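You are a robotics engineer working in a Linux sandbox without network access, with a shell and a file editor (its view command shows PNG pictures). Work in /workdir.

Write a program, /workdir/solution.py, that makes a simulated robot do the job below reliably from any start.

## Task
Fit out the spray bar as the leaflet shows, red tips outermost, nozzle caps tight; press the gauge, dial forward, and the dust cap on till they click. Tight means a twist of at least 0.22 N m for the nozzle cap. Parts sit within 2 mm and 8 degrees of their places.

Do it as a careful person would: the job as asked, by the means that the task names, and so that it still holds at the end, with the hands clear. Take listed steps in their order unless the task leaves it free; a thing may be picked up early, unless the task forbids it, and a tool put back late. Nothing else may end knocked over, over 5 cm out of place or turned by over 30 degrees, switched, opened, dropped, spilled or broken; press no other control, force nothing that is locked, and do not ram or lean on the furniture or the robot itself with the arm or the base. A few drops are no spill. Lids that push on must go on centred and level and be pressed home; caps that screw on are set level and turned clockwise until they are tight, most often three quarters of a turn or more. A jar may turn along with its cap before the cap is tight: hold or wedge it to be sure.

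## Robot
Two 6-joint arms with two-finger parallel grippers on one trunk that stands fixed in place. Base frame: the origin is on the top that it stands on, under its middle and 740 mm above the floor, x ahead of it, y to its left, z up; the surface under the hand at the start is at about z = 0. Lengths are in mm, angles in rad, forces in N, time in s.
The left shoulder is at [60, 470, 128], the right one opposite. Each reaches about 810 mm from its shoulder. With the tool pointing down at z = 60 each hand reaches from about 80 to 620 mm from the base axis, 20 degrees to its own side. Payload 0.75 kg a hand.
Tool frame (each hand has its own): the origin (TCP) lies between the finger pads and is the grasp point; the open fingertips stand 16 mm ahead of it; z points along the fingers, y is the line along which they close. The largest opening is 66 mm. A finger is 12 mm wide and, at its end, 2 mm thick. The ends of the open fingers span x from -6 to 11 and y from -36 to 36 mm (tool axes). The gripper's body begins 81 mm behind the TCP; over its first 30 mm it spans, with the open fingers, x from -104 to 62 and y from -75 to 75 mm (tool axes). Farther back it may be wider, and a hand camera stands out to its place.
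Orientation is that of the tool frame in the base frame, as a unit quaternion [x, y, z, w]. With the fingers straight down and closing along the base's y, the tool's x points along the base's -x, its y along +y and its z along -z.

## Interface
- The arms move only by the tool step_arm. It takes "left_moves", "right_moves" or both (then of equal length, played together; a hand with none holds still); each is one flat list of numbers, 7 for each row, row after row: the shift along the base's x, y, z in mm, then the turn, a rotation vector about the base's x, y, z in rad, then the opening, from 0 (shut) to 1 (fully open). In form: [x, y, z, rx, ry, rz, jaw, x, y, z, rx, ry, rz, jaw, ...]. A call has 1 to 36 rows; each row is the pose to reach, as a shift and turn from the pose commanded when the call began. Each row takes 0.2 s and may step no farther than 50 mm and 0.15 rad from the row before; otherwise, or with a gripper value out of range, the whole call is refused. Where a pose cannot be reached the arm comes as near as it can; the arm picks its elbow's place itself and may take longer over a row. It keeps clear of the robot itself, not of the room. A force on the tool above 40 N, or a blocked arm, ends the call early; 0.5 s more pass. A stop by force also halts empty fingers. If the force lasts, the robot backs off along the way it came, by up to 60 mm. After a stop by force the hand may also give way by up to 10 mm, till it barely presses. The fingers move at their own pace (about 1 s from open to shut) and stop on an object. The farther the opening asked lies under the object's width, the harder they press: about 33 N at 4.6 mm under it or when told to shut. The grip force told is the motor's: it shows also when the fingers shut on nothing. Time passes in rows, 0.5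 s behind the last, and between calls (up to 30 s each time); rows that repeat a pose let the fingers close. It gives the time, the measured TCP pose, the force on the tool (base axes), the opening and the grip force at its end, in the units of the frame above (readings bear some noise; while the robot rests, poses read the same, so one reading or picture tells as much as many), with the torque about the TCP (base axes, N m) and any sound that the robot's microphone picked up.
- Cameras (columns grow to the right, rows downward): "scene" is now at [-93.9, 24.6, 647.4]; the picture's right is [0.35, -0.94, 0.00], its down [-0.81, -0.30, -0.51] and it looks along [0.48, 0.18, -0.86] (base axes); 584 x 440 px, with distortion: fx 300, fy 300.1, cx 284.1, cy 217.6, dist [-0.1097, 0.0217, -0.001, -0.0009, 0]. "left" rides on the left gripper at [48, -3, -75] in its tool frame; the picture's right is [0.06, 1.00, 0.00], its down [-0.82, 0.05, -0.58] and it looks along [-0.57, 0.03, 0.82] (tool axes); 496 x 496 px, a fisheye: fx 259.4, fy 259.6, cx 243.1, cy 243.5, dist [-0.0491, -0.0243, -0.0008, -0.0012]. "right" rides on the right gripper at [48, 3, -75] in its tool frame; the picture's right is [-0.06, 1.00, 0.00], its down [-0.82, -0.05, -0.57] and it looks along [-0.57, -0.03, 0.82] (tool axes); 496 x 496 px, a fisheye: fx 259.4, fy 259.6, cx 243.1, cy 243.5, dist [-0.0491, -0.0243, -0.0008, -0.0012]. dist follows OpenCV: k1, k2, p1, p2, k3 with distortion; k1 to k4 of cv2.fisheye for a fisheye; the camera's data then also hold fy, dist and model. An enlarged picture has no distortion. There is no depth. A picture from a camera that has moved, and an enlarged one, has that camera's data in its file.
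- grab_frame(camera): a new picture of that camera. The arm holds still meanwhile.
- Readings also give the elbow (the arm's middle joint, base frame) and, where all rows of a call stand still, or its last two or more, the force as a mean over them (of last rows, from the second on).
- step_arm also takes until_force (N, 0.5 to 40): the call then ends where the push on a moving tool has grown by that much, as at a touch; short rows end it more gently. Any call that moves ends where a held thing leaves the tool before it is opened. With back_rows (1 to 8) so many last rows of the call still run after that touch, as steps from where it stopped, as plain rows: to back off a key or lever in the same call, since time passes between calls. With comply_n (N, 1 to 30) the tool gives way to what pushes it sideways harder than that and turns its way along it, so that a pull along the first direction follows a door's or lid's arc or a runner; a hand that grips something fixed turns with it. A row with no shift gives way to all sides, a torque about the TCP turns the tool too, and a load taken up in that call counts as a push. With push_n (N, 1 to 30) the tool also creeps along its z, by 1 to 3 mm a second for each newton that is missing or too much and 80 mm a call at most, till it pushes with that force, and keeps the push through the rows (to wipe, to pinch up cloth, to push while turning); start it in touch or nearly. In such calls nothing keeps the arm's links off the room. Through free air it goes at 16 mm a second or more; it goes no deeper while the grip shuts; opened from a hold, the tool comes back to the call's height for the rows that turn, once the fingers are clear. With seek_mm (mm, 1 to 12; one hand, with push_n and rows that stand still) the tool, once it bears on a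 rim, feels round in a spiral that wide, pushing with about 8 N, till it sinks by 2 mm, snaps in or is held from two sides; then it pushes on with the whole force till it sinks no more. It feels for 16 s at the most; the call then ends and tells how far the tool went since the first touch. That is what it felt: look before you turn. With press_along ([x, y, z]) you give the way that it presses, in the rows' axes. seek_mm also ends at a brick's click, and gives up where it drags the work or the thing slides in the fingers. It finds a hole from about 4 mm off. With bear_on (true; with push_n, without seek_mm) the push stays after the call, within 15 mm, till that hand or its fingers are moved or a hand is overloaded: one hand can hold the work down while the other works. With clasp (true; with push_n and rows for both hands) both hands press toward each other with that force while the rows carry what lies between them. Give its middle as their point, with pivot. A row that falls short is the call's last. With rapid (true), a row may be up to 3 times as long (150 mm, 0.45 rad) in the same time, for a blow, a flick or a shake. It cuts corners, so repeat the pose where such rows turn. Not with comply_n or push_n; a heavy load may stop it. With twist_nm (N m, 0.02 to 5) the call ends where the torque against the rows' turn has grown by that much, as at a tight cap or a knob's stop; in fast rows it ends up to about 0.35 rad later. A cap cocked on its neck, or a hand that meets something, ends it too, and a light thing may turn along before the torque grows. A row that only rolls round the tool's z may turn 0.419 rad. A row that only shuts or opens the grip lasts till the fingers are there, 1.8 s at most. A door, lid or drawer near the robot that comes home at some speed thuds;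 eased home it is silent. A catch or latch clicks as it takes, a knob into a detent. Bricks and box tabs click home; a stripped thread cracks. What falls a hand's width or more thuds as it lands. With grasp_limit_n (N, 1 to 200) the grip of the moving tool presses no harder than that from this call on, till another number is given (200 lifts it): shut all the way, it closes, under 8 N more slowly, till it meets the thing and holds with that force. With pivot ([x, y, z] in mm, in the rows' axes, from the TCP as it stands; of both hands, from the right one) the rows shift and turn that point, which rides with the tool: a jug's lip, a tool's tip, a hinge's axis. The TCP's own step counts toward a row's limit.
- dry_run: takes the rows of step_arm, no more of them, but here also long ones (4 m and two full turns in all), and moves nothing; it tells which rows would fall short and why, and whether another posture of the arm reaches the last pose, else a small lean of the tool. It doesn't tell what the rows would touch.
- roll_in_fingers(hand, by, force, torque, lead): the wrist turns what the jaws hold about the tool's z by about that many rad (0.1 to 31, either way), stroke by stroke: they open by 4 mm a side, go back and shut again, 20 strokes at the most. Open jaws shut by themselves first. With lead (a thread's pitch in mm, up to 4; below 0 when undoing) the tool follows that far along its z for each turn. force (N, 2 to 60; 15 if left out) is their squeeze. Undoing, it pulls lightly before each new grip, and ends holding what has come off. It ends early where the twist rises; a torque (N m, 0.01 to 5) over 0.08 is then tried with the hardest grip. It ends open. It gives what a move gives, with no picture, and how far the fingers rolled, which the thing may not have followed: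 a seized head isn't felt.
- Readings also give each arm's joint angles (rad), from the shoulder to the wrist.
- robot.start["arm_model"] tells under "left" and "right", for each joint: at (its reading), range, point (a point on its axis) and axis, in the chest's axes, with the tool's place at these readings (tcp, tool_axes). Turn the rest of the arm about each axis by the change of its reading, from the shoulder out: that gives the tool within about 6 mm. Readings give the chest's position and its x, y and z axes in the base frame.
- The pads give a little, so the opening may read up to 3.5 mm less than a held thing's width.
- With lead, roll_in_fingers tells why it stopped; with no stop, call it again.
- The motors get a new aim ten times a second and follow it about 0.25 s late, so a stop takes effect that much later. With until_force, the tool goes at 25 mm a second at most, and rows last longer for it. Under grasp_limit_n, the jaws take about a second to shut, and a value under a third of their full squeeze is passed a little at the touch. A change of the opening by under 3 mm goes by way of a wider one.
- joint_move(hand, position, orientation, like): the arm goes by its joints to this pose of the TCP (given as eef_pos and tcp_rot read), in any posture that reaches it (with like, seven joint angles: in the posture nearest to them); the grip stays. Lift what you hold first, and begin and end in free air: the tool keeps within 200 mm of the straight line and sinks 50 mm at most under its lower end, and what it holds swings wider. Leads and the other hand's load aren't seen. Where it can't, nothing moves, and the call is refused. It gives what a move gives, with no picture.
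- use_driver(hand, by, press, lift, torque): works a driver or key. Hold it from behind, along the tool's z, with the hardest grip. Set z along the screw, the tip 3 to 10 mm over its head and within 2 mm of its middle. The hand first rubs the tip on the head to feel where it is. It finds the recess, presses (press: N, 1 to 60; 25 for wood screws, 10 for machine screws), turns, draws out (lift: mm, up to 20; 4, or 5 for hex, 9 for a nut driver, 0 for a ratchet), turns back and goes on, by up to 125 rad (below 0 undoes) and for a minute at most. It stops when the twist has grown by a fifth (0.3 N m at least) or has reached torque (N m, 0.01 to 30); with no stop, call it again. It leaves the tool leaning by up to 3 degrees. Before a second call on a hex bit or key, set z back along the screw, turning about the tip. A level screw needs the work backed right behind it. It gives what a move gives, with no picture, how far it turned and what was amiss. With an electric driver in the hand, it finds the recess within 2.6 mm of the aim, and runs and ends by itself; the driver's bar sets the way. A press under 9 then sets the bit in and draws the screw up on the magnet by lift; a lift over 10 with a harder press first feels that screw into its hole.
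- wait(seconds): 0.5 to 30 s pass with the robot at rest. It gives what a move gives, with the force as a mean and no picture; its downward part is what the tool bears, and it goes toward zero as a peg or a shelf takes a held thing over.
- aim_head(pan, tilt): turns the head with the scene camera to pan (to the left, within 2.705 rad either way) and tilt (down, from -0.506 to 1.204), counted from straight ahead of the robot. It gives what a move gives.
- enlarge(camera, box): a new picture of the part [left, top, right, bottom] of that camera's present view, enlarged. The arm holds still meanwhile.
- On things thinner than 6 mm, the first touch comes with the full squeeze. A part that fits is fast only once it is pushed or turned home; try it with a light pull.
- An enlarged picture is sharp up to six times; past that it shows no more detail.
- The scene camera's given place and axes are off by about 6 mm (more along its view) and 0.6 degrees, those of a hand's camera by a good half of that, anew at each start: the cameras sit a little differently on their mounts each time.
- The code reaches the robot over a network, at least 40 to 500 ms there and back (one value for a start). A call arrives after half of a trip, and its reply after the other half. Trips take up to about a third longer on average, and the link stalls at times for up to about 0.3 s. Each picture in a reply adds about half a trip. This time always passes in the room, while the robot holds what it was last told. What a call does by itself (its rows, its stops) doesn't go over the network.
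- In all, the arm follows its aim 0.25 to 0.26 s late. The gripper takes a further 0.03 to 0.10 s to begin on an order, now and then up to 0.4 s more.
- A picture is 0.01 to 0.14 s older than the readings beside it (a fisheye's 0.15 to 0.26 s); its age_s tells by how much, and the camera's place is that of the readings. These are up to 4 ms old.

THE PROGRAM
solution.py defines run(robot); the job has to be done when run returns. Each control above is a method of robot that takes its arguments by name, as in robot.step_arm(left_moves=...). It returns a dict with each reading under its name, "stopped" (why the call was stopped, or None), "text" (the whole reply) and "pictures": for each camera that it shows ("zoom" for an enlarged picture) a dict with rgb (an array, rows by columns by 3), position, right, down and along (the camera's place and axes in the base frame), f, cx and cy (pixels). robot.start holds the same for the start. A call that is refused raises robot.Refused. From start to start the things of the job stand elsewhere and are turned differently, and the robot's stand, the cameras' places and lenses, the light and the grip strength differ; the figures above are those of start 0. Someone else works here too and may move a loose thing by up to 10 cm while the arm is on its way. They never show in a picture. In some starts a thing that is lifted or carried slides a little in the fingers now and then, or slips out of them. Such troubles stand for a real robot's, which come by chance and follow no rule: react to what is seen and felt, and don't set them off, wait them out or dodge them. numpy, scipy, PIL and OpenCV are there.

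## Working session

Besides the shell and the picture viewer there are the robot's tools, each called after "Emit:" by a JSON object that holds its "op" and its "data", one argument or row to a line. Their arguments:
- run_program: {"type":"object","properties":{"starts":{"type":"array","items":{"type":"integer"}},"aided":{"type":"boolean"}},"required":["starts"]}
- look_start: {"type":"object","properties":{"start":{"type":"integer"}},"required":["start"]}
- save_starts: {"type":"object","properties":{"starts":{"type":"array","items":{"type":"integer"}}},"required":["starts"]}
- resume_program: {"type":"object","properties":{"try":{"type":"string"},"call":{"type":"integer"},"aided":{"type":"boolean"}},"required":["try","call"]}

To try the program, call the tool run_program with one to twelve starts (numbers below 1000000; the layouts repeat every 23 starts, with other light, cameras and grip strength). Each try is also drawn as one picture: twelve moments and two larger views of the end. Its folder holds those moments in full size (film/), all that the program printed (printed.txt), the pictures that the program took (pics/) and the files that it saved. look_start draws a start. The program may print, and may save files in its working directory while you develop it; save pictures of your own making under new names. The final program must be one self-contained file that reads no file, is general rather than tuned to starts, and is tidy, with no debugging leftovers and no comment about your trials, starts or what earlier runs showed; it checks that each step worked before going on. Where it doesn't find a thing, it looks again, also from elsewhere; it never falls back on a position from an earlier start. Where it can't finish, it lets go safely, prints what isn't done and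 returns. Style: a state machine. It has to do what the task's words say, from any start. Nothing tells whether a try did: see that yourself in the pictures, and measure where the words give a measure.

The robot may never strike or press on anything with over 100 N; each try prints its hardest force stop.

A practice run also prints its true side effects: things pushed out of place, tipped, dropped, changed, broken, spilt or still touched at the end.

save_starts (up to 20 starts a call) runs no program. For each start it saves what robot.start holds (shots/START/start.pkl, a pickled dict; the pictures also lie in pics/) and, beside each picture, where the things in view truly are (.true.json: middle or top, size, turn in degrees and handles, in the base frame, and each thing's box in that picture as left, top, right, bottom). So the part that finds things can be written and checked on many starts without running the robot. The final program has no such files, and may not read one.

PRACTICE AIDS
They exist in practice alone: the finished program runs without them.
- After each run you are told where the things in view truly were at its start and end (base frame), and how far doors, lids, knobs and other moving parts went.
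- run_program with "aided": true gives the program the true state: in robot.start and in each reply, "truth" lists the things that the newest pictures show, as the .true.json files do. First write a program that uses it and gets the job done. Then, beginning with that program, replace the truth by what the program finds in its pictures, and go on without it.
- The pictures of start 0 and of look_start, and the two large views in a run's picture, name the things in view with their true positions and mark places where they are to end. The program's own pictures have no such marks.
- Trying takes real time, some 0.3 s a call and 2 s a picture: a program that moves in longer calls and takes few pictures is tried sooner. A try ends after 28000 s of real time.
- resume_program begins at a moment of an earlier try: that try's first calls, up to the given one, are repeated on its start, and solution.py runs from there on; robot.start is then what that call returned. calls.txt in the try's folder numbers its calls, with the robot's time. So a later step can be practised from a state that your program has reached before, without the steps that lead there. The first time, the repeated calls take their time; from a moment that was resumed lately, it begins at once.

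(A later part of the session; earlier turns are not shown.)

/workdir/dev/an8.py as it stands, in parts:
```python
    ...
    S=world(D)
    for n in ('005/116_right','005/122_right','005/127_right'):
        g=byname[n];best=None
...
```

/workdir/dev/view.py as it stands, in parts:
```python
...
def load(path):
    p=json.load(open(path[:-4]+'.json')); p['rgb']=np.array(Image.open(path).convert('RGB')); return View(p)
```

View /tmp/m.png

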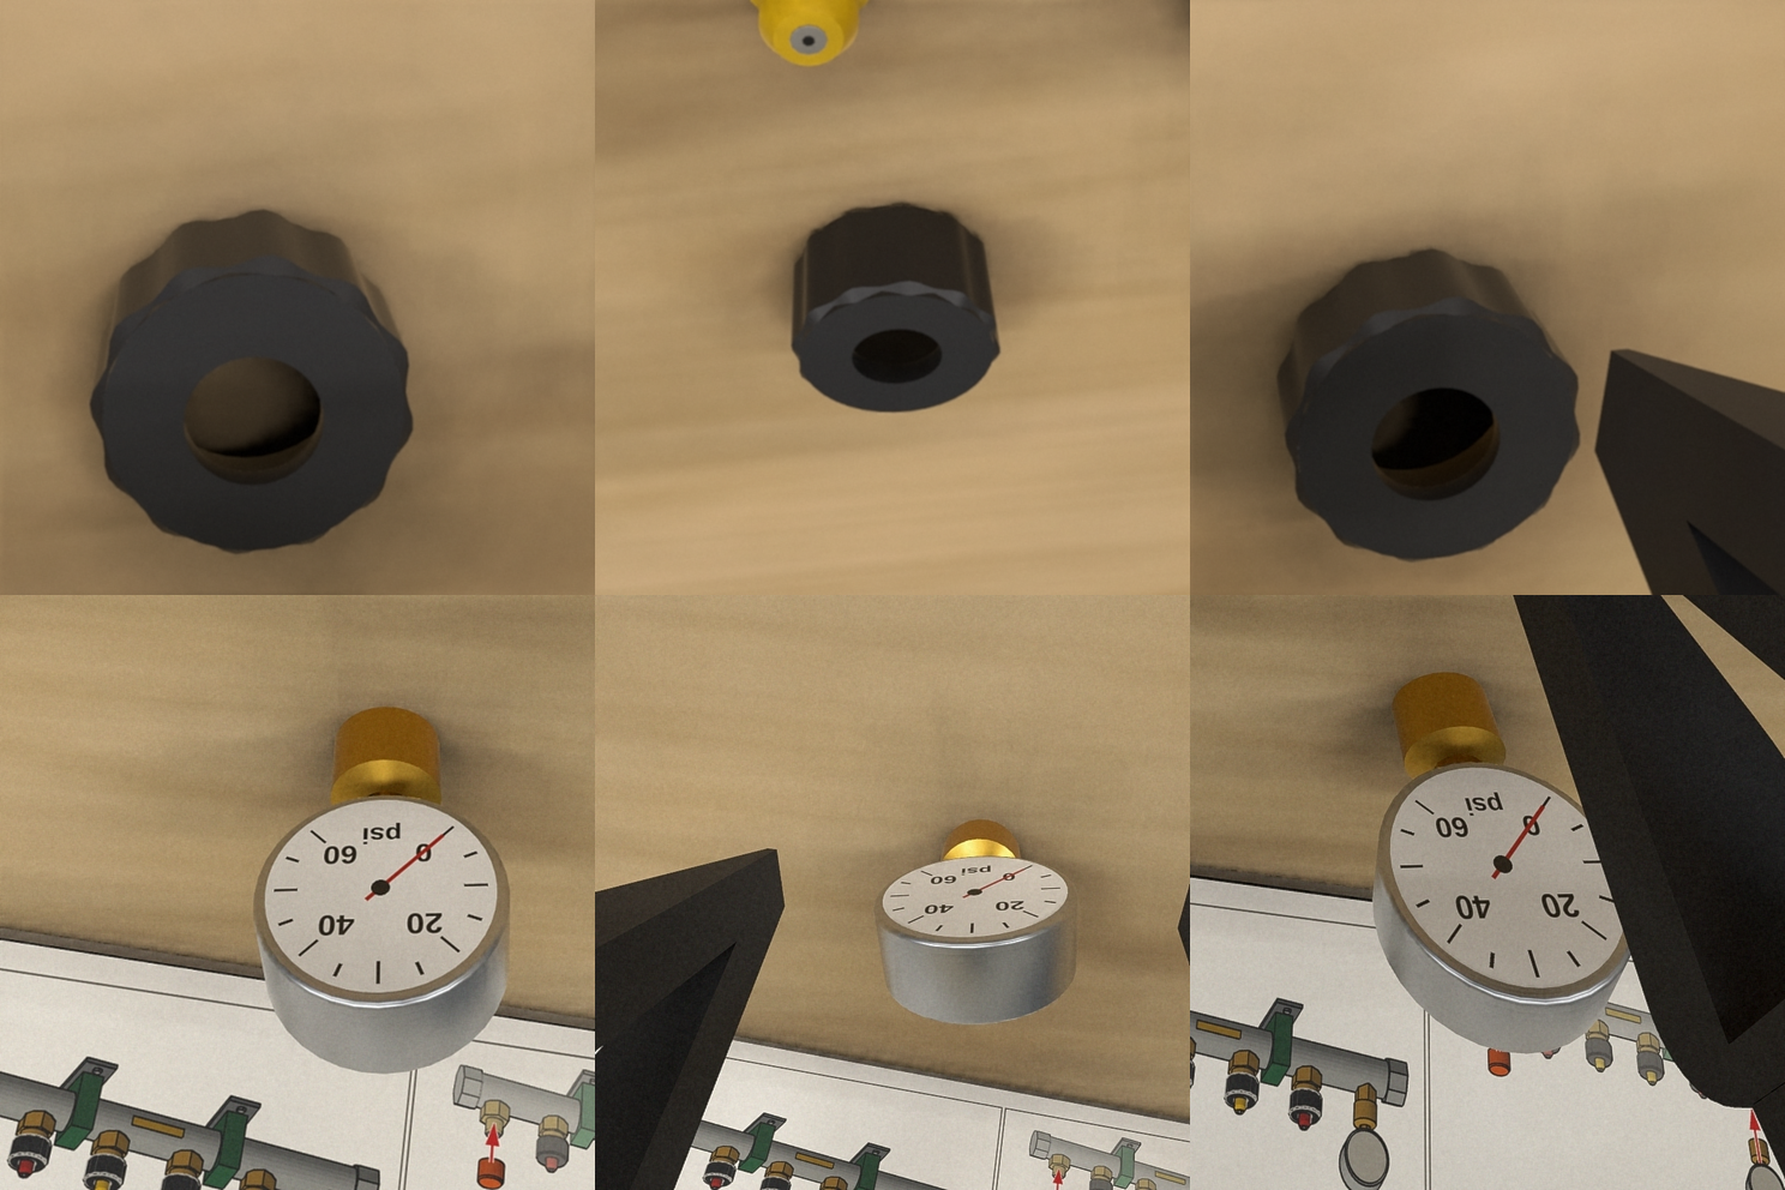

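```bash
cd /workdir; sed -i 's/005\/122_right/005\/121_right/' dev/an8.py; time python3 dev/an8.py
```

```text
005/116_right 136 0.5333333333333333
005/121_right 164 0.47674418604651164
005/127_right 130 0.45614035087719296
[(605, 0.48), (742, 0.32), (821, 0.28), (835, 0.32), (513, 0.31), (688, 0.24), (432, 0.28), (885, 0.26), (688, 0.43), (903, 0.34), (598, 0.39), (1583, 0.36), (807, 0.32), (669, 0.41), (1112, 0.36), (833, 0.3), (388, 0.16), (373, 0.21), (1888, 0.24), (446, 0.11), (299, 0.22), (482, 0.48), (575, 0.27), (161, 0.26)]
p1=108.04(0.07) p2=35.98(0.05) g=175.97(0.10) d=176.00(0.10) top=77.88(0.13) rt=12.42(0.03) rc=10.23(0.12) hx=16.50(0.02) hz1=57.50(0.13) hz0=43.36(0.11) pr=16.65(0.04) pz=31.48(0.12) cy=72.01(0.05) cw=9.72(0.04) cx=21.71(0.04) cz=51.40(0.11) px=42.61(0.05) py=14.51(0.04) pt=3.21(0.11) gh=11.95(0.04) gz1=58.49(0.16) gz0=44.75(0.21) gr=4.98(0.09) gt=73.68(0.14) gd=2.22(0.04) dh=16.41(0.06) dz1=58.17(0.20) dz0=44.17(0.17) dr=9.53(0.10) dt=73.29(0.11) dd=6.70(0.03) e0=197.95(0.31) e1=219.28(0.15) er=20.96(0.10) bx=300.04(0.12) by=150.07(0.10) ba=-0.04(0.03) tf=9.42(0.03) tz=4.41(0.17) tr=6.47(0.06) tc=14.80(0.20) tt=4.34(0.06) th=18.42(0.09) ti=2.37(0.03) sf=9.39(0.04) sz0=24.62(0.22) sz1=26.75(0.18) or0=13.91(0.10) or1=13.92(0.07) oz=16.85(0.24) oc=13.00(1.00) oh=17.02(1.00) kr=17.37(0.04) kz=15.89(0.17) kt=15.88(0.08) kh=17.39(0.10) ko=7.40(0.03) kp=-3.06(0.08) Gr=22.45(0.08) Gf=-11.34(0.21) Gb=12.36(0.27) Gz=50.04(0.17) Gd=22.45(0.04) Gs=12.27(0.09) Gsz=17.34(0.55) Ga=8.47(0.20) Gdf=-11.33(0.21) gc=3.39(0.17) dc=7.92(0.06) gz=71.47(0.25) dz=70.40(0.37) rz=74.97(0.14)
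003/000_scene [-93.9  24.6 647.4] dcam [ 1.1 -7.8 -9.6] [-0.1 -0.1 -0.7]
005/089_left [252.5 443.  182.9] dcam [-0.5 -2.1  3.9] [-1.2  1.4  1.5]
005/096_left [357.5 453.9 188.1] dcam [-1.  -2.1  4.2] [-1.3  1.3  1.5]
005/116_right [ 266.6 -155.3  130.2] dcam [-5.4  4.4 -4.8] [ 1.6 -0.2 -3.3]
005/121_right [ 161.3 -146.3  130.3] dcam [-6.8  5.7 -4. ] [ 1.6 -0.  -3.3]
005/127_right [  80.3 -157.   132.9] dcam [-8.1  5.7 -2.8] [ 1.5  0.6 -3.2]
bottom [551.7 618.2   0. ] [498.5 200.1   0. ] 421.4246220526584 back [683.2 174.4   0. ]
top [696.6 594.3 265. ] [639.5 179.2 265. ] 418.9696404749311
real	0m45.030s
user	0m54.780s
sys	0m0.587s
```

View /tmp/m.png

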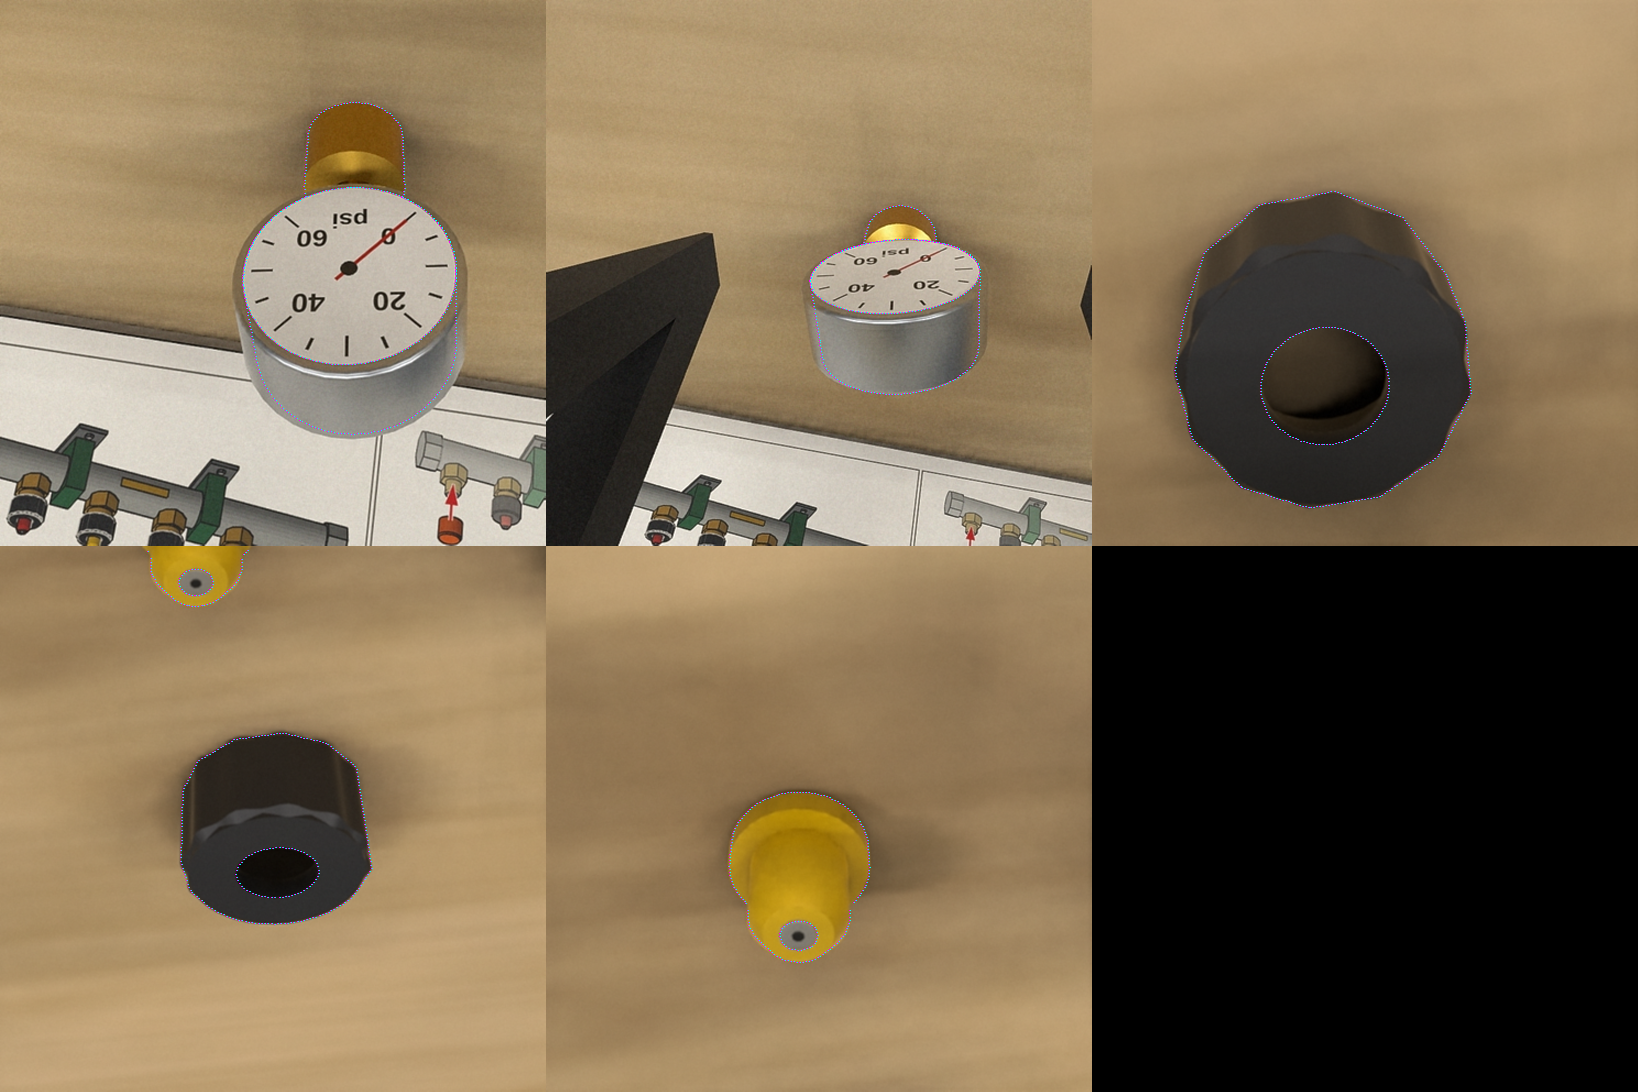

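```bash
cd /workdir; mkdir -p src; cat > src/a_vision.py <<'EOF'
"""Fit out the spray bar: strainers and tips, nozzle caps, gauge and dust cap.

Things are located by fitting their outlines in enlarged pictures.  Every grasp and every
insertion is aimed by measuring the part and its place in one picture of the hand's camera.
Lengths are in mm and angles in rad; z = 0 is the table.
"""
from dataclasses import dataclass, field
from functools import cached_property

import cv2
import numpy as np
from scipy.spatial import ConvexHull, cKDTree
from scipy.spatial.transform import Rotation

UP = np.array([0.0, 0.0, 1.0])
EYE = np.eye(3)


# ---------------------------------------------------------------- geometry

def unit(v):
    return v / np.linalg.norm(v, axis=-1, keepdims=True)


def turn(rotvec):
    return Rotation.from_rotvec(rotvec).as_matrix()


def rotvec(matrix):
    return Rotation.from_matrix(matrix).as_rotvec()


def cross_matrix(v):
    return np.cross(EYE, v)


def between(a, b):
    """The shortest turn that takes direction a to direction b."""
    axis = np.cross(a, b)
    sine = np.linalg.norm(axis)
    return axis * np.arctan2(sine, a @ b) / (sine + 1e-12)


def wrap(angle, period=2 * np.pi):
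    return (angle + period / 2) % period - period / 2


class Pose:
    """A frame: its axes R and its origin t."""

    def __init__(self, R=EYE, t=(0, 0, 0)):
        self.R, self.t = np.array(R, float), np.array(t, float)

    def __matmul__(self, other):
        return Pose(self.R @ other.R, self(other.t))

    def __call__(self, points):
        return np.asarray(points, float) @ self.R.T + self.t

    @property
    def inv(self):
        return Pose(self.R.T, -self.t @ self.R)

    @property
    def yaw(self):
        return np.arctan2(-self.R[0, 1], self.R[1, 1])

    @property
    def lean(self):
        return np.arccos(np.clip(self.R[2, 2], -1, 1))

    def moved(self, shift=(0, 0, 0), by=(0, 0, 0)):
        return Pose(turn(by) @ self.R, self.t + shift)

    def raised(self, height):
        return self.moved(UP * height)

    def to(self, other):
        """Shift and turn that lead from this pose to the other."""
        return np.r_[other.t - self.t, rotvec(other.R @ self.R.T)]


def upright(place, yaw=0.0):
    return Pose(turn(UP * yaw), place)


def downward(place, yaw=0.0):
    """The tool pointing down; at yaw 0 its camera is on the robot's side."""
    return Pose(turn(UP * yaw) @ np.diag([-1.0, 1.0, -1.0]), place)


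# ---------------------------------------------------------------- shapes

class Solid:
    """A convex body of one paint, or, with `facing`, a flat patch on one."""

    def __init__(self, corners, paint, traced=True, facing=None):
        self.corners, self.paint = np.asarray(corners, float), paint
        self.traced, self.facing = traced, facing
        self.middle = self.corners.mean(0)
        self.size = np.linalg.norm(self.corners - self.middle, axis=1).max()

    @cached_property
    def planes(self):
        return np.unique(ConvexHull(self.corners).equations.round(5), axis=0)


def lathe(profile, at=(0, 0, 0), sides=48, axis=2, phase=0.0):
    """Corners of a turned body, from its (radius, height) pairs."""
    angles = np.arange(sides) * 2 * np.pi / sides + phase
    swell = 1 + (np.pi / sides) ** 2 / 3 if sides > 12 else 1
    points = [[swell * r * np.cos(a), swell * r * np.sin(a), z] for r, z in profile for a in angles]
    return np.roll(points, axis - 2, axis=1) + at


def block(x, y, z, bevel=0.0):
    """Corners of a box, from its spans."""
    return [np.array([x[i], y[j], z[k]]) + bevel * (1 - 2 * np.array([i, j, k])) * (1 - EYE[face])
            for face in range(3 if bevel else 1) for i in (0, 1) for j in (0, 1) for k in (0, 1)]


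PORTS = (108.0, 36.0, -36.0, -108.0)   # along the bar's y, from the gauge's end
GAUGE_NIPPLE, DUST_NIPPLE = 176.0, -176.0
RIM, NIPPLE_TOP = 77.0, 73.5


def bar_shape():
    solids = []
    for y in PORTS:
        solids += [Solid(lathe([(12.42, 57.5), (12.42, 75.2), (11.3, RIM)], (0, y, 0)), "brass"),
                   Solid(lathe([(16.5, 43.4), (16.5, 57.5)], (0, y, 0), 6), "brass")]
    for y, hexagon, stem, nose, bore in ((GAUGE_NIPPLE, 11.95, 5.0, 3.4, 2.22),
                                         (DUST_NIPPLE, 16.4, 9.5, 7.9, 6.7)):
        solids += [Solid(lathe([(stem, 58.3), (stem, 70.9), (nose, NIPPLE_TOP)], (0, y, 0)), "brass"),
                   Solid(lathe([(hexagon, 44.4), (hexagon, 58.3)], (0, y, 0), 6), "brass"),
                   Solid(lathe([(bore, NIPPLE_TOP)], (0, y, 0)), "grey", facing=UP)]
    for side in (1, -1):
        y = 72 * side
        solids += [Solid(block((-21.7, 21.7), (y - 9.7, y + 9.7), (1.2, 51.4), 2.0), "green"),
                   Solid(block((-42.6, 42.6), (y - 14.5, y + 14.5), (2.7, 3.2)), "grey"),
                   Solid(lathe([(21, 198 * side), (21, 219.3 * side)], (0, 0, 31.5), 6, 1, np.pi / 2), "grey")]
    for y in np.arange(-198, 198, 66):
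        solids.append(Solid(lathe([(16.65, y), (16.65, y + 66)], (0, 0, 31.5), axis=1), "grey"))
    return solids


def finger_shape(opening):
    tip = np.array([[-5, -0.1, 16], [5, -0.1, 16], [-5, 1.6, 16], [5, 1.6, 16]])
    root = np.array([[-15.6, 2.9, -14], [10.2, 2.9, -14], [-15.6, 10, -14], [10.2, 16.6, -14]])
    solids = []
    for side in (1, -1):
        for ends, traced in (((tip, root), True), ((root + 0.2 * UP, 2 * root - tip), False)):
            corners = (np.vstack(ends) + [0, opening / 2, 0]) * [1, side, 1]
            solids.append(Solid(corners, "black", traced))
    return solids


def tip_shape(paint):
    return [Solid(lathe([(9.42, 0), (9.42, 4.4)]), paint),
            Solid(lathe([(6.47, 4.4), (6.47, 14.8), (4.34, 18.45)]), paint),
            Solid(lathe([(2.37, 18.45)]), "grey", facing=UP)]


BAR = bar_shape()
STRAINER = [Solid(lathe([(9.4, 19.7), (9.4, 21.8)]), "blue"),
            Solid(lathe([(7.1, 0), (7.1, 19.7)]), "mesh", traced=False)]
CAP = [Solid(np.r_[lathe([(17.37, 0), (17.37, 15.9)], sides=12), lathe([(15.9, 17.4)])], "black"),
       Solid(lathe([(7.4, 17.4)]), "hole", facing=UP)]
DUST_CAP = [Solid(lathe([(13.9, 0), (13.9, 16.85), (13.0, 17.7)]), "orange")]
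GAUGE = [Solid(lathe([(25, -11.2), (25, 12)], (0, 0, 50), axis=0), "steel", traced=False),
         Solid(lathe([(22.45, -11.3)], (0, 0, 50), axis=0), "white", facing=-EYE[0]),
         Solid(lathe([(12.27, 0), (12.27, 17.4)]), "brass")]


# ---------------------------------------------------------------- pictures

class View:
    """A picture with its camera's lens and pose."""

    def __init__(self, picture, pose=None):
        self.rgb = np.asarray(picture["rgb"], np.float32)
        self.pose = pose or given_pose(picture)
        self.f = np.array([picture["f"], picture.get("fy", picture["f"])], float)
        self.centre = np.array([picture["cx"], picture["cy"]], float)
        self.lens, self.k = picture.get("model"), np.array(picture.get("dist", ()), float)
        self.size = np.array(self.rgb.shape[1::-1])

    def _pixels(self, local):
        x, y, z = np.moveaxis(local, -1, 0)
        k = self.k
        if self.lens == "fisheye":
            r = np.hypot(x, y) + 1e-12
            angle = np.arctan2(r, z)
            scale = angle * np.polyval([*k[::-1], 1], np.minimum(angle, 1.3) ** 2) / r
            u, v = x * scale, y * scale
        else:
            u, v = x / np.maximum(z, 1e-3), y / np.maximum(z, 1e-3)
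            if self.lens == "radial":
                r2 = u * u + v * v
                scale = np.polyval([k[4], k[1], k[0], 1], r2)
                u, v = (u * scale + 2 * k[2] * u * v + k[3] * (r2 + 2 * u * u),
                        v * scale + 2 * k[3] * u * v + k[2] * (r2 + 2 * v * v))
        return np.stack([u, v], -1) * self.f + self.centre

    def project(self, points):
        return self._pixels(self.pose.inv(points))

    def sees(self, points, margin=4):
        local = self.pose.inv(points)
        pixels = self._pixels(local)
        inside = ((pixels > margin) & (pixels < self.size - 1 - margin)).all(-1)
        return inside & (unit(local)[..., 2] > 0.5)

    def rays(self, pixels):
        flat = (np.asarray(pixels, float) - self.centre) / self.f
        if self.lens == "fisheye":
            r = np.linalg.norm(flat, axis=-1, keepdims=True) + 1e-12
            angle = r
            for _ in range(12):
                angle = r / np.polyval([*self.k[::-1], 1], np.minimum(angle, 1.3) ** 2)
            local = np.concatenate([flat * np.sin(angle) / r, np.cos(angle)], -1)
        else:
            local = np.concatenate([flat, np.ones_like(flat[..., :1])], -1)
            for _ in range(12 if self.lens else 0):
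                local[..., :2] += (pixels - self._pixels(local)) / self.f
        return unit(local) @ self.pose.R.T

    def on_level(self, pixels, height):
        rays = self.rays(pixels)
        return self.pose.t + rays * (height - self.pose.t[2]) / np.minimum(rays[..., 2:], -1e-3)

    def mask(self, bodies, grow=0):
        """The pixels that the bodies cover."""
        mask = np.zeros(self.rgb.shape[:2], np.uint8)
        for solids, pose in bodies:
            for solid in solids:
                corners = pose(solid.corners)
                if self.sees(corners, -40).any():
                    pixels = np.clip(self.project(corners), -3000, 3000).round().astype(np.int32)
                    cv2.fillConvexPoly(mask, cv2.convexHull(pixels), 1)
        return cv2.dilate(mask, np.ones((2 * grow + 1,) * 2, np.uint8)) > 0


def given_pose(picture):
    axes = np.column_stack([picture["right"], picture["down"], picture["along"]])
    return Pose(Rotation.from_matrix(axes).as_matrix(), picture["position"])


def likeness(rgb, paint):
    """A measure that falls by about 1 across the outline of a thing of this paint."""
    r, g, b = np.moveaxis(rgb, -1, 0)
    total = r + g + b + 20
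    if paint == "black":
        return -np.log(total) / 0.8
    if paint == "white":
        return np.log(3 * rgb.min(-1) + 20) / 0.6
    weights = {"brass": (4, 1.67, -5.67), "yellow": (2.86, 2.86, -5.72), "red": (3.33, -3.33, 0),
               "orange": (4.44, -2.22, -2.22), "blue": (-2.5, 0, 2.5), "green": (-4, 4, 0),
               "grey": (-5.5, 0, 5.5), "hole": (8.3, 0, -8.3)}[paint]
    return rgb @ np.array(weights, np.float32) / total


# ---------------------------------------------------------------- fitting outlines

def contour(solid, eye, spacing):
    """Points and tangents, `spacing` rad apart, on a solid's outline as seen from the eye."""
    sight = solid.corners - eye
    ahead = unit(solid.middle - eye)
    depth = sight @ ahead
    if depth.min() < 1 or (solid.facing is not None and ahead @ solid.facing > -0.15):
        return np.zeros((0, 3)), np.zeros((0, 3))
    across = unit(np.cross(ahead, [0.6, 0.64, 0.48]))
    flat = np.c_[sight @ across, sight @ np.cross(ahead, across)] / depth[:, None]
    hull = cv2.convexHull(1000 * flat.astype(np.float32), returnPoints=False)[:, 0]
    starts, ends = solid.corners[hull], solid.corners[np.roll(hull, -1)]
    arc = np.r_[0, np.cumsum(np.linalg.norm(unit(ends - eye) - unit(starts - eye), axis=1))]
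    at = np.arange(spacing / 2, arc[-1], spacing)
    edge = np.searchsorted(arc, at) - 1
    share = ((at - arc[edge]) / np.diff(arc)[edge])[:, None]
    return starts[edge] * (1 - share) + ends[edge] * share, unit(ends[edge] - starts[edge])


def pierce(solid, eye, rays, grow):
    """How far along each ray it enters the solid; infinite where it misses."""
    gaps = solid.planes[:, :3] @ eye + solid.planes[:, 3] - grow
    rates = rays @ solid.planes[:, :3].T + 1e-12
    entry = np.where(rates < 0, -gaps / rates, 0).max(1)
    return np.where(entry < np.where(rates > 0, -gaps / rates, 1e9).min(1), entry, np.inf)


def outline(view, solids, pose, blockers=(), step=4.0):
    """The visible outline: its points in the body's frame, pixels, outward normals and solids."""
    eye = pose.inv(view.pose.t)
    pieces = [(i, *contour(s, eye, step / view.f[0])) for i, s in enumerate(solids) if s.traced]
    owner = np.concatenate([np.full(len(p), i) for i, p, _ in pieces])
    points, tangents = (np.concatenate([piece[k] for piece in pieces]) for k in (1, 2))
    paints = np.array([s.paint if s.facing is None else "" for s in solids])[owner]
    shown = view.sees(pose(points))
    for body, (others, place) in enumerate([(solids, pose), *blockers]):
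        eye = place.inv(view.pose.t)
        sight = (place.inv @ pose)(points) - eye
        distance, rays = np.linalg.norm(sight, axis=1), unit(sight)
        for i, other in enumerate(others):
            near = shown & (np.linalg.norm(np.cross(rays, other.middle - eye), axis=1) < other.size + 1)
            if not body:
                near &= owner != i
            if other.facing is None and near.any():
                hidden = pierce(other, eye, rays[near], 0.3 if body else -0.1) < distance[near] - 0.3
                merged = np.isfinite(pierce(other, eye, rays[near], 0.3)) & (paints[near] == other.paint)
                shown[near] = ~(hidden | merged)
    points, tangents = points[shown], tangents[shown]
    pixels = view.project(pose(points))
    along = unit(view.project(pose(points + 0.1 * tangents)) - pixels)
    return points, pixels, np.c_[along[:, 1], -along[:, 0]], owner[shown]


def sample(image, pixels):
    pixels = pixels.astype(np.float32)
    return cv2.remap(image, pixels[..., 0], pixels[..., 1], cv2.INTER_LINEAR,
                     borderMode=cv2.BORDER_REPLICATE)


def find_edges(view, pixels, normals, paints, reach):
    """For each outline pixel: how far along its normal the paint ends, and how clearly."""
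    width = 2 * (max(1, round(reach / 5)) + 1)
    offsets = np.arange(-reach - 4 - width / 2, reach + 4.1 + width / 2, 0.5)
    lines = pixels[:, None] + offsets[:, None] * normals[:, None]
    sideways = (normals[:, ::-1] * [-1, 1])[:, None]
    colours = sum(sample(view.rgb, lines + side * sideways) for side in (-1, 0, 1)) / 3
    like = np.zeros(colours.shape[:2])
    for paint in set(paints):
        like[paints == paint] = likeness(colours[paints == paint], paint)
    sums = np.c_[np.zeros(len(like)), np.cumsum(like, 1)]
    at = np.flatnonzero(np.abs(offsets) <= reach)
    fall = (sums[:, at] - sums[:, at - width] - sums[:, at + width + 1] + sums[:, at + 1]) / width
    best = np.argmax(np.minimum(fall, 3) * (1 - 0.5 * (offsets[at] / reach) ** 2), 1)
    rows, around = np.arange(len(like)), np.arange(-6, 7)
    window = colours[rows[:, None], at[best][:, None] + np.arange(-7, 8)]
    contrast = window[:, -5:-1].mean(1) - window[:, 1:5].mean(1)
    profile = np.einsum("nkc,nc->nk", window, contrast)
    slope = np.maximum(profile[:, 2:] - profile[:, :-2], 0) * np.exp(-0.5 * (around / 7) ** 2)
    slope = np.maximum(slope - 0.35 * slope.max(1, keepdims=True), 0)
    return offsets[at[best]] + 0.5 * (slope @ around) / (slope.sum(1) + 1e-6), fall[rows, best]


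def rough_shift(view, solids, pose, blockers, radius):
    """The shift across the line of sight, of `radius` mm at most, that best matches the picture."""
    points, pixels, normals, owner = outline(view, solids, pose, blockers, 6.0)
    if len(points) < 8:
        return np.zeros(3)
    middle = pose(points).mean(0)
    distance = np.linalg.norm(middle - view.pose.t)
    cell = max(radius * view.f[0] / distance / 14, 0.7)
    grid = cell * np.stack(np.meshgrid(np.arange(-14, 15), np.arange(-14, 15)), -1).reshape(-1, 2)
    paints = np.array([s.paint for s in solids])[owner]
    score = np.zeros(len(grid))
    for paint in set(paints):
        image = cv2.GaussianBlur(likeness(view.rgb, paint), (0, 0), 0.6 * cell)
        spots = pixels[paints == paint][:, None] + grid
        out = (1 + cell) * normals[paints == paint][:, None]
        score += np.clip(sample(image, spots - out) - sample(image, spots + out), -0.3, 0.8).sum(0)
    shift = grid[np.argmax(score * (1 - 0.15 * (grid ** 2).sum(1) / (14 * cell) ** 2))]
    return view.pose.t + distance * view.rays(view.project(middle) + shift) - middle


@dataclass
class Match:
    pose: Pose
    share: float = 0.0          # of the visible outline, the part that was found in its place
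    count: int = 0
    information: np.ndarray = field(default_factory=lambda: np.zeros((6, 6)))


def spread(shift, lean, yaw=None):
    """A covariance of shift and turn, from standard deviations."""
    return np.diag(np.r_[np.ones(3) * shift, lean, lean, lean if yaw is None else yaw] ** 2)


def fit(views, solids, guess, prior, blockers=(), radius=0.0, reaches=(10, 5, 3)):
    """The pose at which the body's outline lies on the edges in the views."""
    pose = guess.moved(rough_shift(views[0], solids, guess, blockers, radius)) if radius else guess
    stiffness, paints = np.linalg.inv(prior), np.array([s.paint for s in solids])
    for reach in reaches:
        found = []
        for view in views:
            points, pixels, normals, owner = outline(view, solids, pose, blockers)
            if len(points):
                offsets, fall = find_edges(view, pixels, normals, paints[owner], reach)
                found.append((view, points, pixels + offsets[:, None] * normals, normals, fall))
        if not found:
            return Match(guess)
        trust = np.clip((np.concatenate([f[4] for f in found]) - 0.15) / 0.25, 0, 1)
        for round_ in range(6):
            slopes, misses = [], []
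            for view, points, edges, normals, _ in found:
                places = pose(points)
                pixels = view.project(places)
                slope = np.stack([((view.project(places + 0.01 * axis) - pixels) * normals).sum(1)
                                  for axis in EYE], 1) / 0.01
                slopes.append(np.c_[slope, np.cross(places - pose.t, slope)])
                misses.append(((edges - pixels) * normals).sum(1))
            slopes, misses = np.concatenate(slopes), np.concatenate(misses)
            scale = max(1.0, reach * 0.6 ** (round_ + 0.5))
            weights = trust / (1 + (misses / scale) ** 2) ** 2 / (2 * scale)
            information = slopes.T @ (slopes * weights[:, None])
            step = np.linalg.solve(information + stiffness,
                                   slopes.T @ (weights * misses) - stiffness @ guess.to(pose))
            pose = pose.moved(step[:3], step[3:])
    good = (trust > 0.3) & (np.abs(misses) < 1.8)
    return Match(pose, good.mean(), int(good.sum()), information)
EOF
cat > dev/util.py <<'EOF'
import sys,os,json,glob,pickle,time
import numpy as np,cv2
from PIL import Image
np.set_printoptions(precision=2,suppress=True,linewidth=200)
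def source(): return '\n\n'.join(open(f).read() for f in sorted(glob.glob('/workdir/src/*.py')))
exec(compile(source(),'src','exec'),globals())
def loadpic(path):
    p=json.load(open(path[:-4]+'.json')); p['rgb']=np.array(Image.open(path).convert('RGB')); return p
def draw(view,bodies,scale=1.0,blockers=()):
    im=cv2.resize(view.rgb,None,fx=scale,fy=scale,interpolation=cv2.INTER_AREA if scale<1 else cv2.INTER_CUBIC).clip(0,255).astype(np.uint8)
    for solids,pose in bodies:
        for p in outline(view,solids,pose,blockers,3./scale)[1]:
            q=((p+.5)*scale).astype(int); im[q[1],q[0]]=(255,0,255); im[q[1],min(q[0]+1,im.shape[1]-1)]=(0,255,255)
    return im
def tile(ims,cols,out='/tmp/m.png'):
    h=max(i.shape[0] for i in ims);w=max(i.shape[1] for i in ims);rows=(len(ims)+cols-1)//cols
    W=np.zeros((h*rows,w*cols,3),np.uint8)
    for k,i in enumerate(ims): W[(k//cols)*h:(k//cols)*h+i.shape[0],(k%cols)*w:(k%cols)*w+i.shape[1]]=i
    cv2.imwrite(out,W[...,::-1])
EOF
cat > dev/an9.py <<'EOF'
import sys; sys.path.insert(0,'dev')
from util import *
for i in range(20):
    d=pickle.load(open(f'shots/{i}/start.pkl','rb'));v=View(d['pictures']['scene'])
    T=json.load(open(f'shots/{i}/pics/000_scene.true.json'))['things']
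    m=(likeness(v.rgb,'green')>0.35).astype(np.uint8);n,l,st,c=cv2.connectedComponentsWithStats(m)
    o=np.argsort(-st[1:,4])[:3]+1;P=v.on_level(c[o[:2]],38);P=P[np.argsort(P[:,1])];e=P[1]-P[0]
    g=upright([*P.mean(0)[:2],0],np.arctan2(-e[0],e[1]));r=fit([v],BAR,g,spread([10,10,4],.005,.05),radius=20,reaches=(4,3,2))
    b=r.pose;pl=b([[0,y,0] for y in (176,108,36,-36,-108,-176)])
    wood=np.median(v.rgb[v.mask([([Solid(block((100,450),(-250,300),(0,1)),'x')],Pose())])],0)
    cols={}
    for t in T:
        if t['name'] in('yellow cone tip','nozzle cap','orange dust cap','strainer rack','red cone tip'):
            x0,y0,x1,y1=t['box'];p=v.rgb[y0:y1+1,x0:x1+1].reshape(-1,3)/wood
            k={'y':'yellow','n':'black','o':'orange','s':'orange','r':'red'}[t['name'][0]];s=likeness(p*[170,135,90],k);cols[t['name'][0]]=(p[s>np.percentile(s,70)].mean(0)*[170,135,90]).astype(int).tolist()
    print(i,st[o,4],int(np.linalg.norm(e)),b.t.round(0),round(np.degrees(b.yaw)),round(r.share,2),'L',np.linalg.norm(pl[2:,:2]-[60,470],axis=1).astype(int),'R',np.linalg.norm(pl[2:,:2]-[60,-470],axis=1).astype(int),wood.astype(int),cols if i%3==0 else '')
EOF
python3 dev/an9.py
```

```text
0 [189 178  13] 145 [299. 165.   6.] 1 0.94 L [359 416 477 537] R [712 645 579 518] [137 114  81] {'r': [135, 33, 20], 'y': [171, 126, 18], 'n': [37, 29, 19], 'o': [185, 79, 22], 's': [156, 98, 44]}
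1 [192 181   9] 141 [300. 163.  -4.] 0 0.9 L [361 418 479 539] R [711 644 578 517] [203 169 118] 
2 [263 253  11] 144 [300. 148.   4.] 0 0.91 L [372 430 492 552] R [696 629 564 503] [168 135  94] 
3 [217 214   7] 142 [299. 158.  -3.] 1 0.9 L [364 422 483 544] R [705 638 572 511] [132 103  69] {'r': [133, 38, 23], 'y': [168, 124, 19], 'n': [39, 30, 21], 'o': [183, 78, 19], 's': [153, 99, 46]}
4 [166 163   8] 141 [287. 138.  -4.] 0 0.9 L [373 432 495 556] R [682 615 549 488] [152 127  91] 
5 [177 166   6] 142 [301. 145.  -1.] 1 0.86 L [376 434 496 557] R [693 627 561 501] [141 115  81] 
6 [165 149   9] 140 [304. 153.  -7.] 1 0.85 L [371 429 490 551] R [703 636 571 511] [162 135  93] {'r': [136, 42, 26], 'y': [183, 137, 28], 'n': [44, 36, 26], 'o': [180, 79, 24], 's': [159, 108, 59]}
7 [167 158  10] 142 [304. 153.  -3.] 0 0.89 L [372 429 490 550] R [702 635 569 509] [158 128  84] 
8 [165 158   4] 147 [295. 148.   8.] 0 0.87 L [370 428 490 551] R [694 627 561 501] [150 120  83] 
9 [200 190  11] 145 [301. 156.   8.] 0 0.89 L [368 425 486 546] R [704 637 571 510] [165 137  96] {'r': [126, 39, 25], 'y': [164, 121, 22], 'n': [38, 31, 21], 'o': [170, 74, 21], 's': [155, 99, 46]}
10 [162 153   6] 144 [305. 149.   3.] 1 0.88 L [375 433 494 554] R [698 632 566 506] [159 130  90] 
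11 [148 135   2] 141 [308. 154.  -3.] 0 0.8 L [373 430 491 551] R [704 637 572 512] [148 119  83] 
12 [180 179   4] 142 [307. 152.  -3.] 1 0.88 L [374 431 492 553] R [703 636 571 511] [167 134  92] {'r': [130, 36, 21], 'y': [185, 141, 33], 'n': [37, 28, 19], 'o': [187, 82, 25], 's': [160, 104, 49]}
13 [187 185   3] 144 [299. 156.   3.] 1 0.94 L [366 424 485 546] R [703 637 571 511] [152 125  87] 
14 [168 166   1] 140 [291. 152.  -5.] 0 0.87 L [364 422 484 544] R [697 630 563 502] [158 124  84] 
15 [169 163  11] 141 [304.  55.  -4.] 0 0.84 L [450 512 576 639] R [611 546 483 426] [163 140 102] {'r': [139, 41, 27], 'y': [189, 142, 32], 'n': [38, 31, 23], 'o': [194, 87, 27], 's': [161, 110, 60]}
16 [153 138   3] 144 [302. 147.   2.] 0 0.8 L [375 432 494 554] R [696 629 563 503] [178 147 103] 
17 [171 155  10] 143 [299. 160.  -1.] 0 0.84 L [363 420 481 541] R [707 639 573 512] [134 113  79] 
18 [210 195  12] 142 [303. 150.  -2.] 0 0.87 L [373 430 491 551] R [699 632 566 506] [136 114  82] {'r': [121, 34, 21], 'y': [170, 127, 26], 'n': [38, 32, 24], 'o': [185, 80, 24], 's': [161, 104, 48]}
19 [197 193  11] 143 [300. 150.   2.] 0 0.88 L [371 429 491 551] R [698 631 565 505] [148 123  87] 
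```

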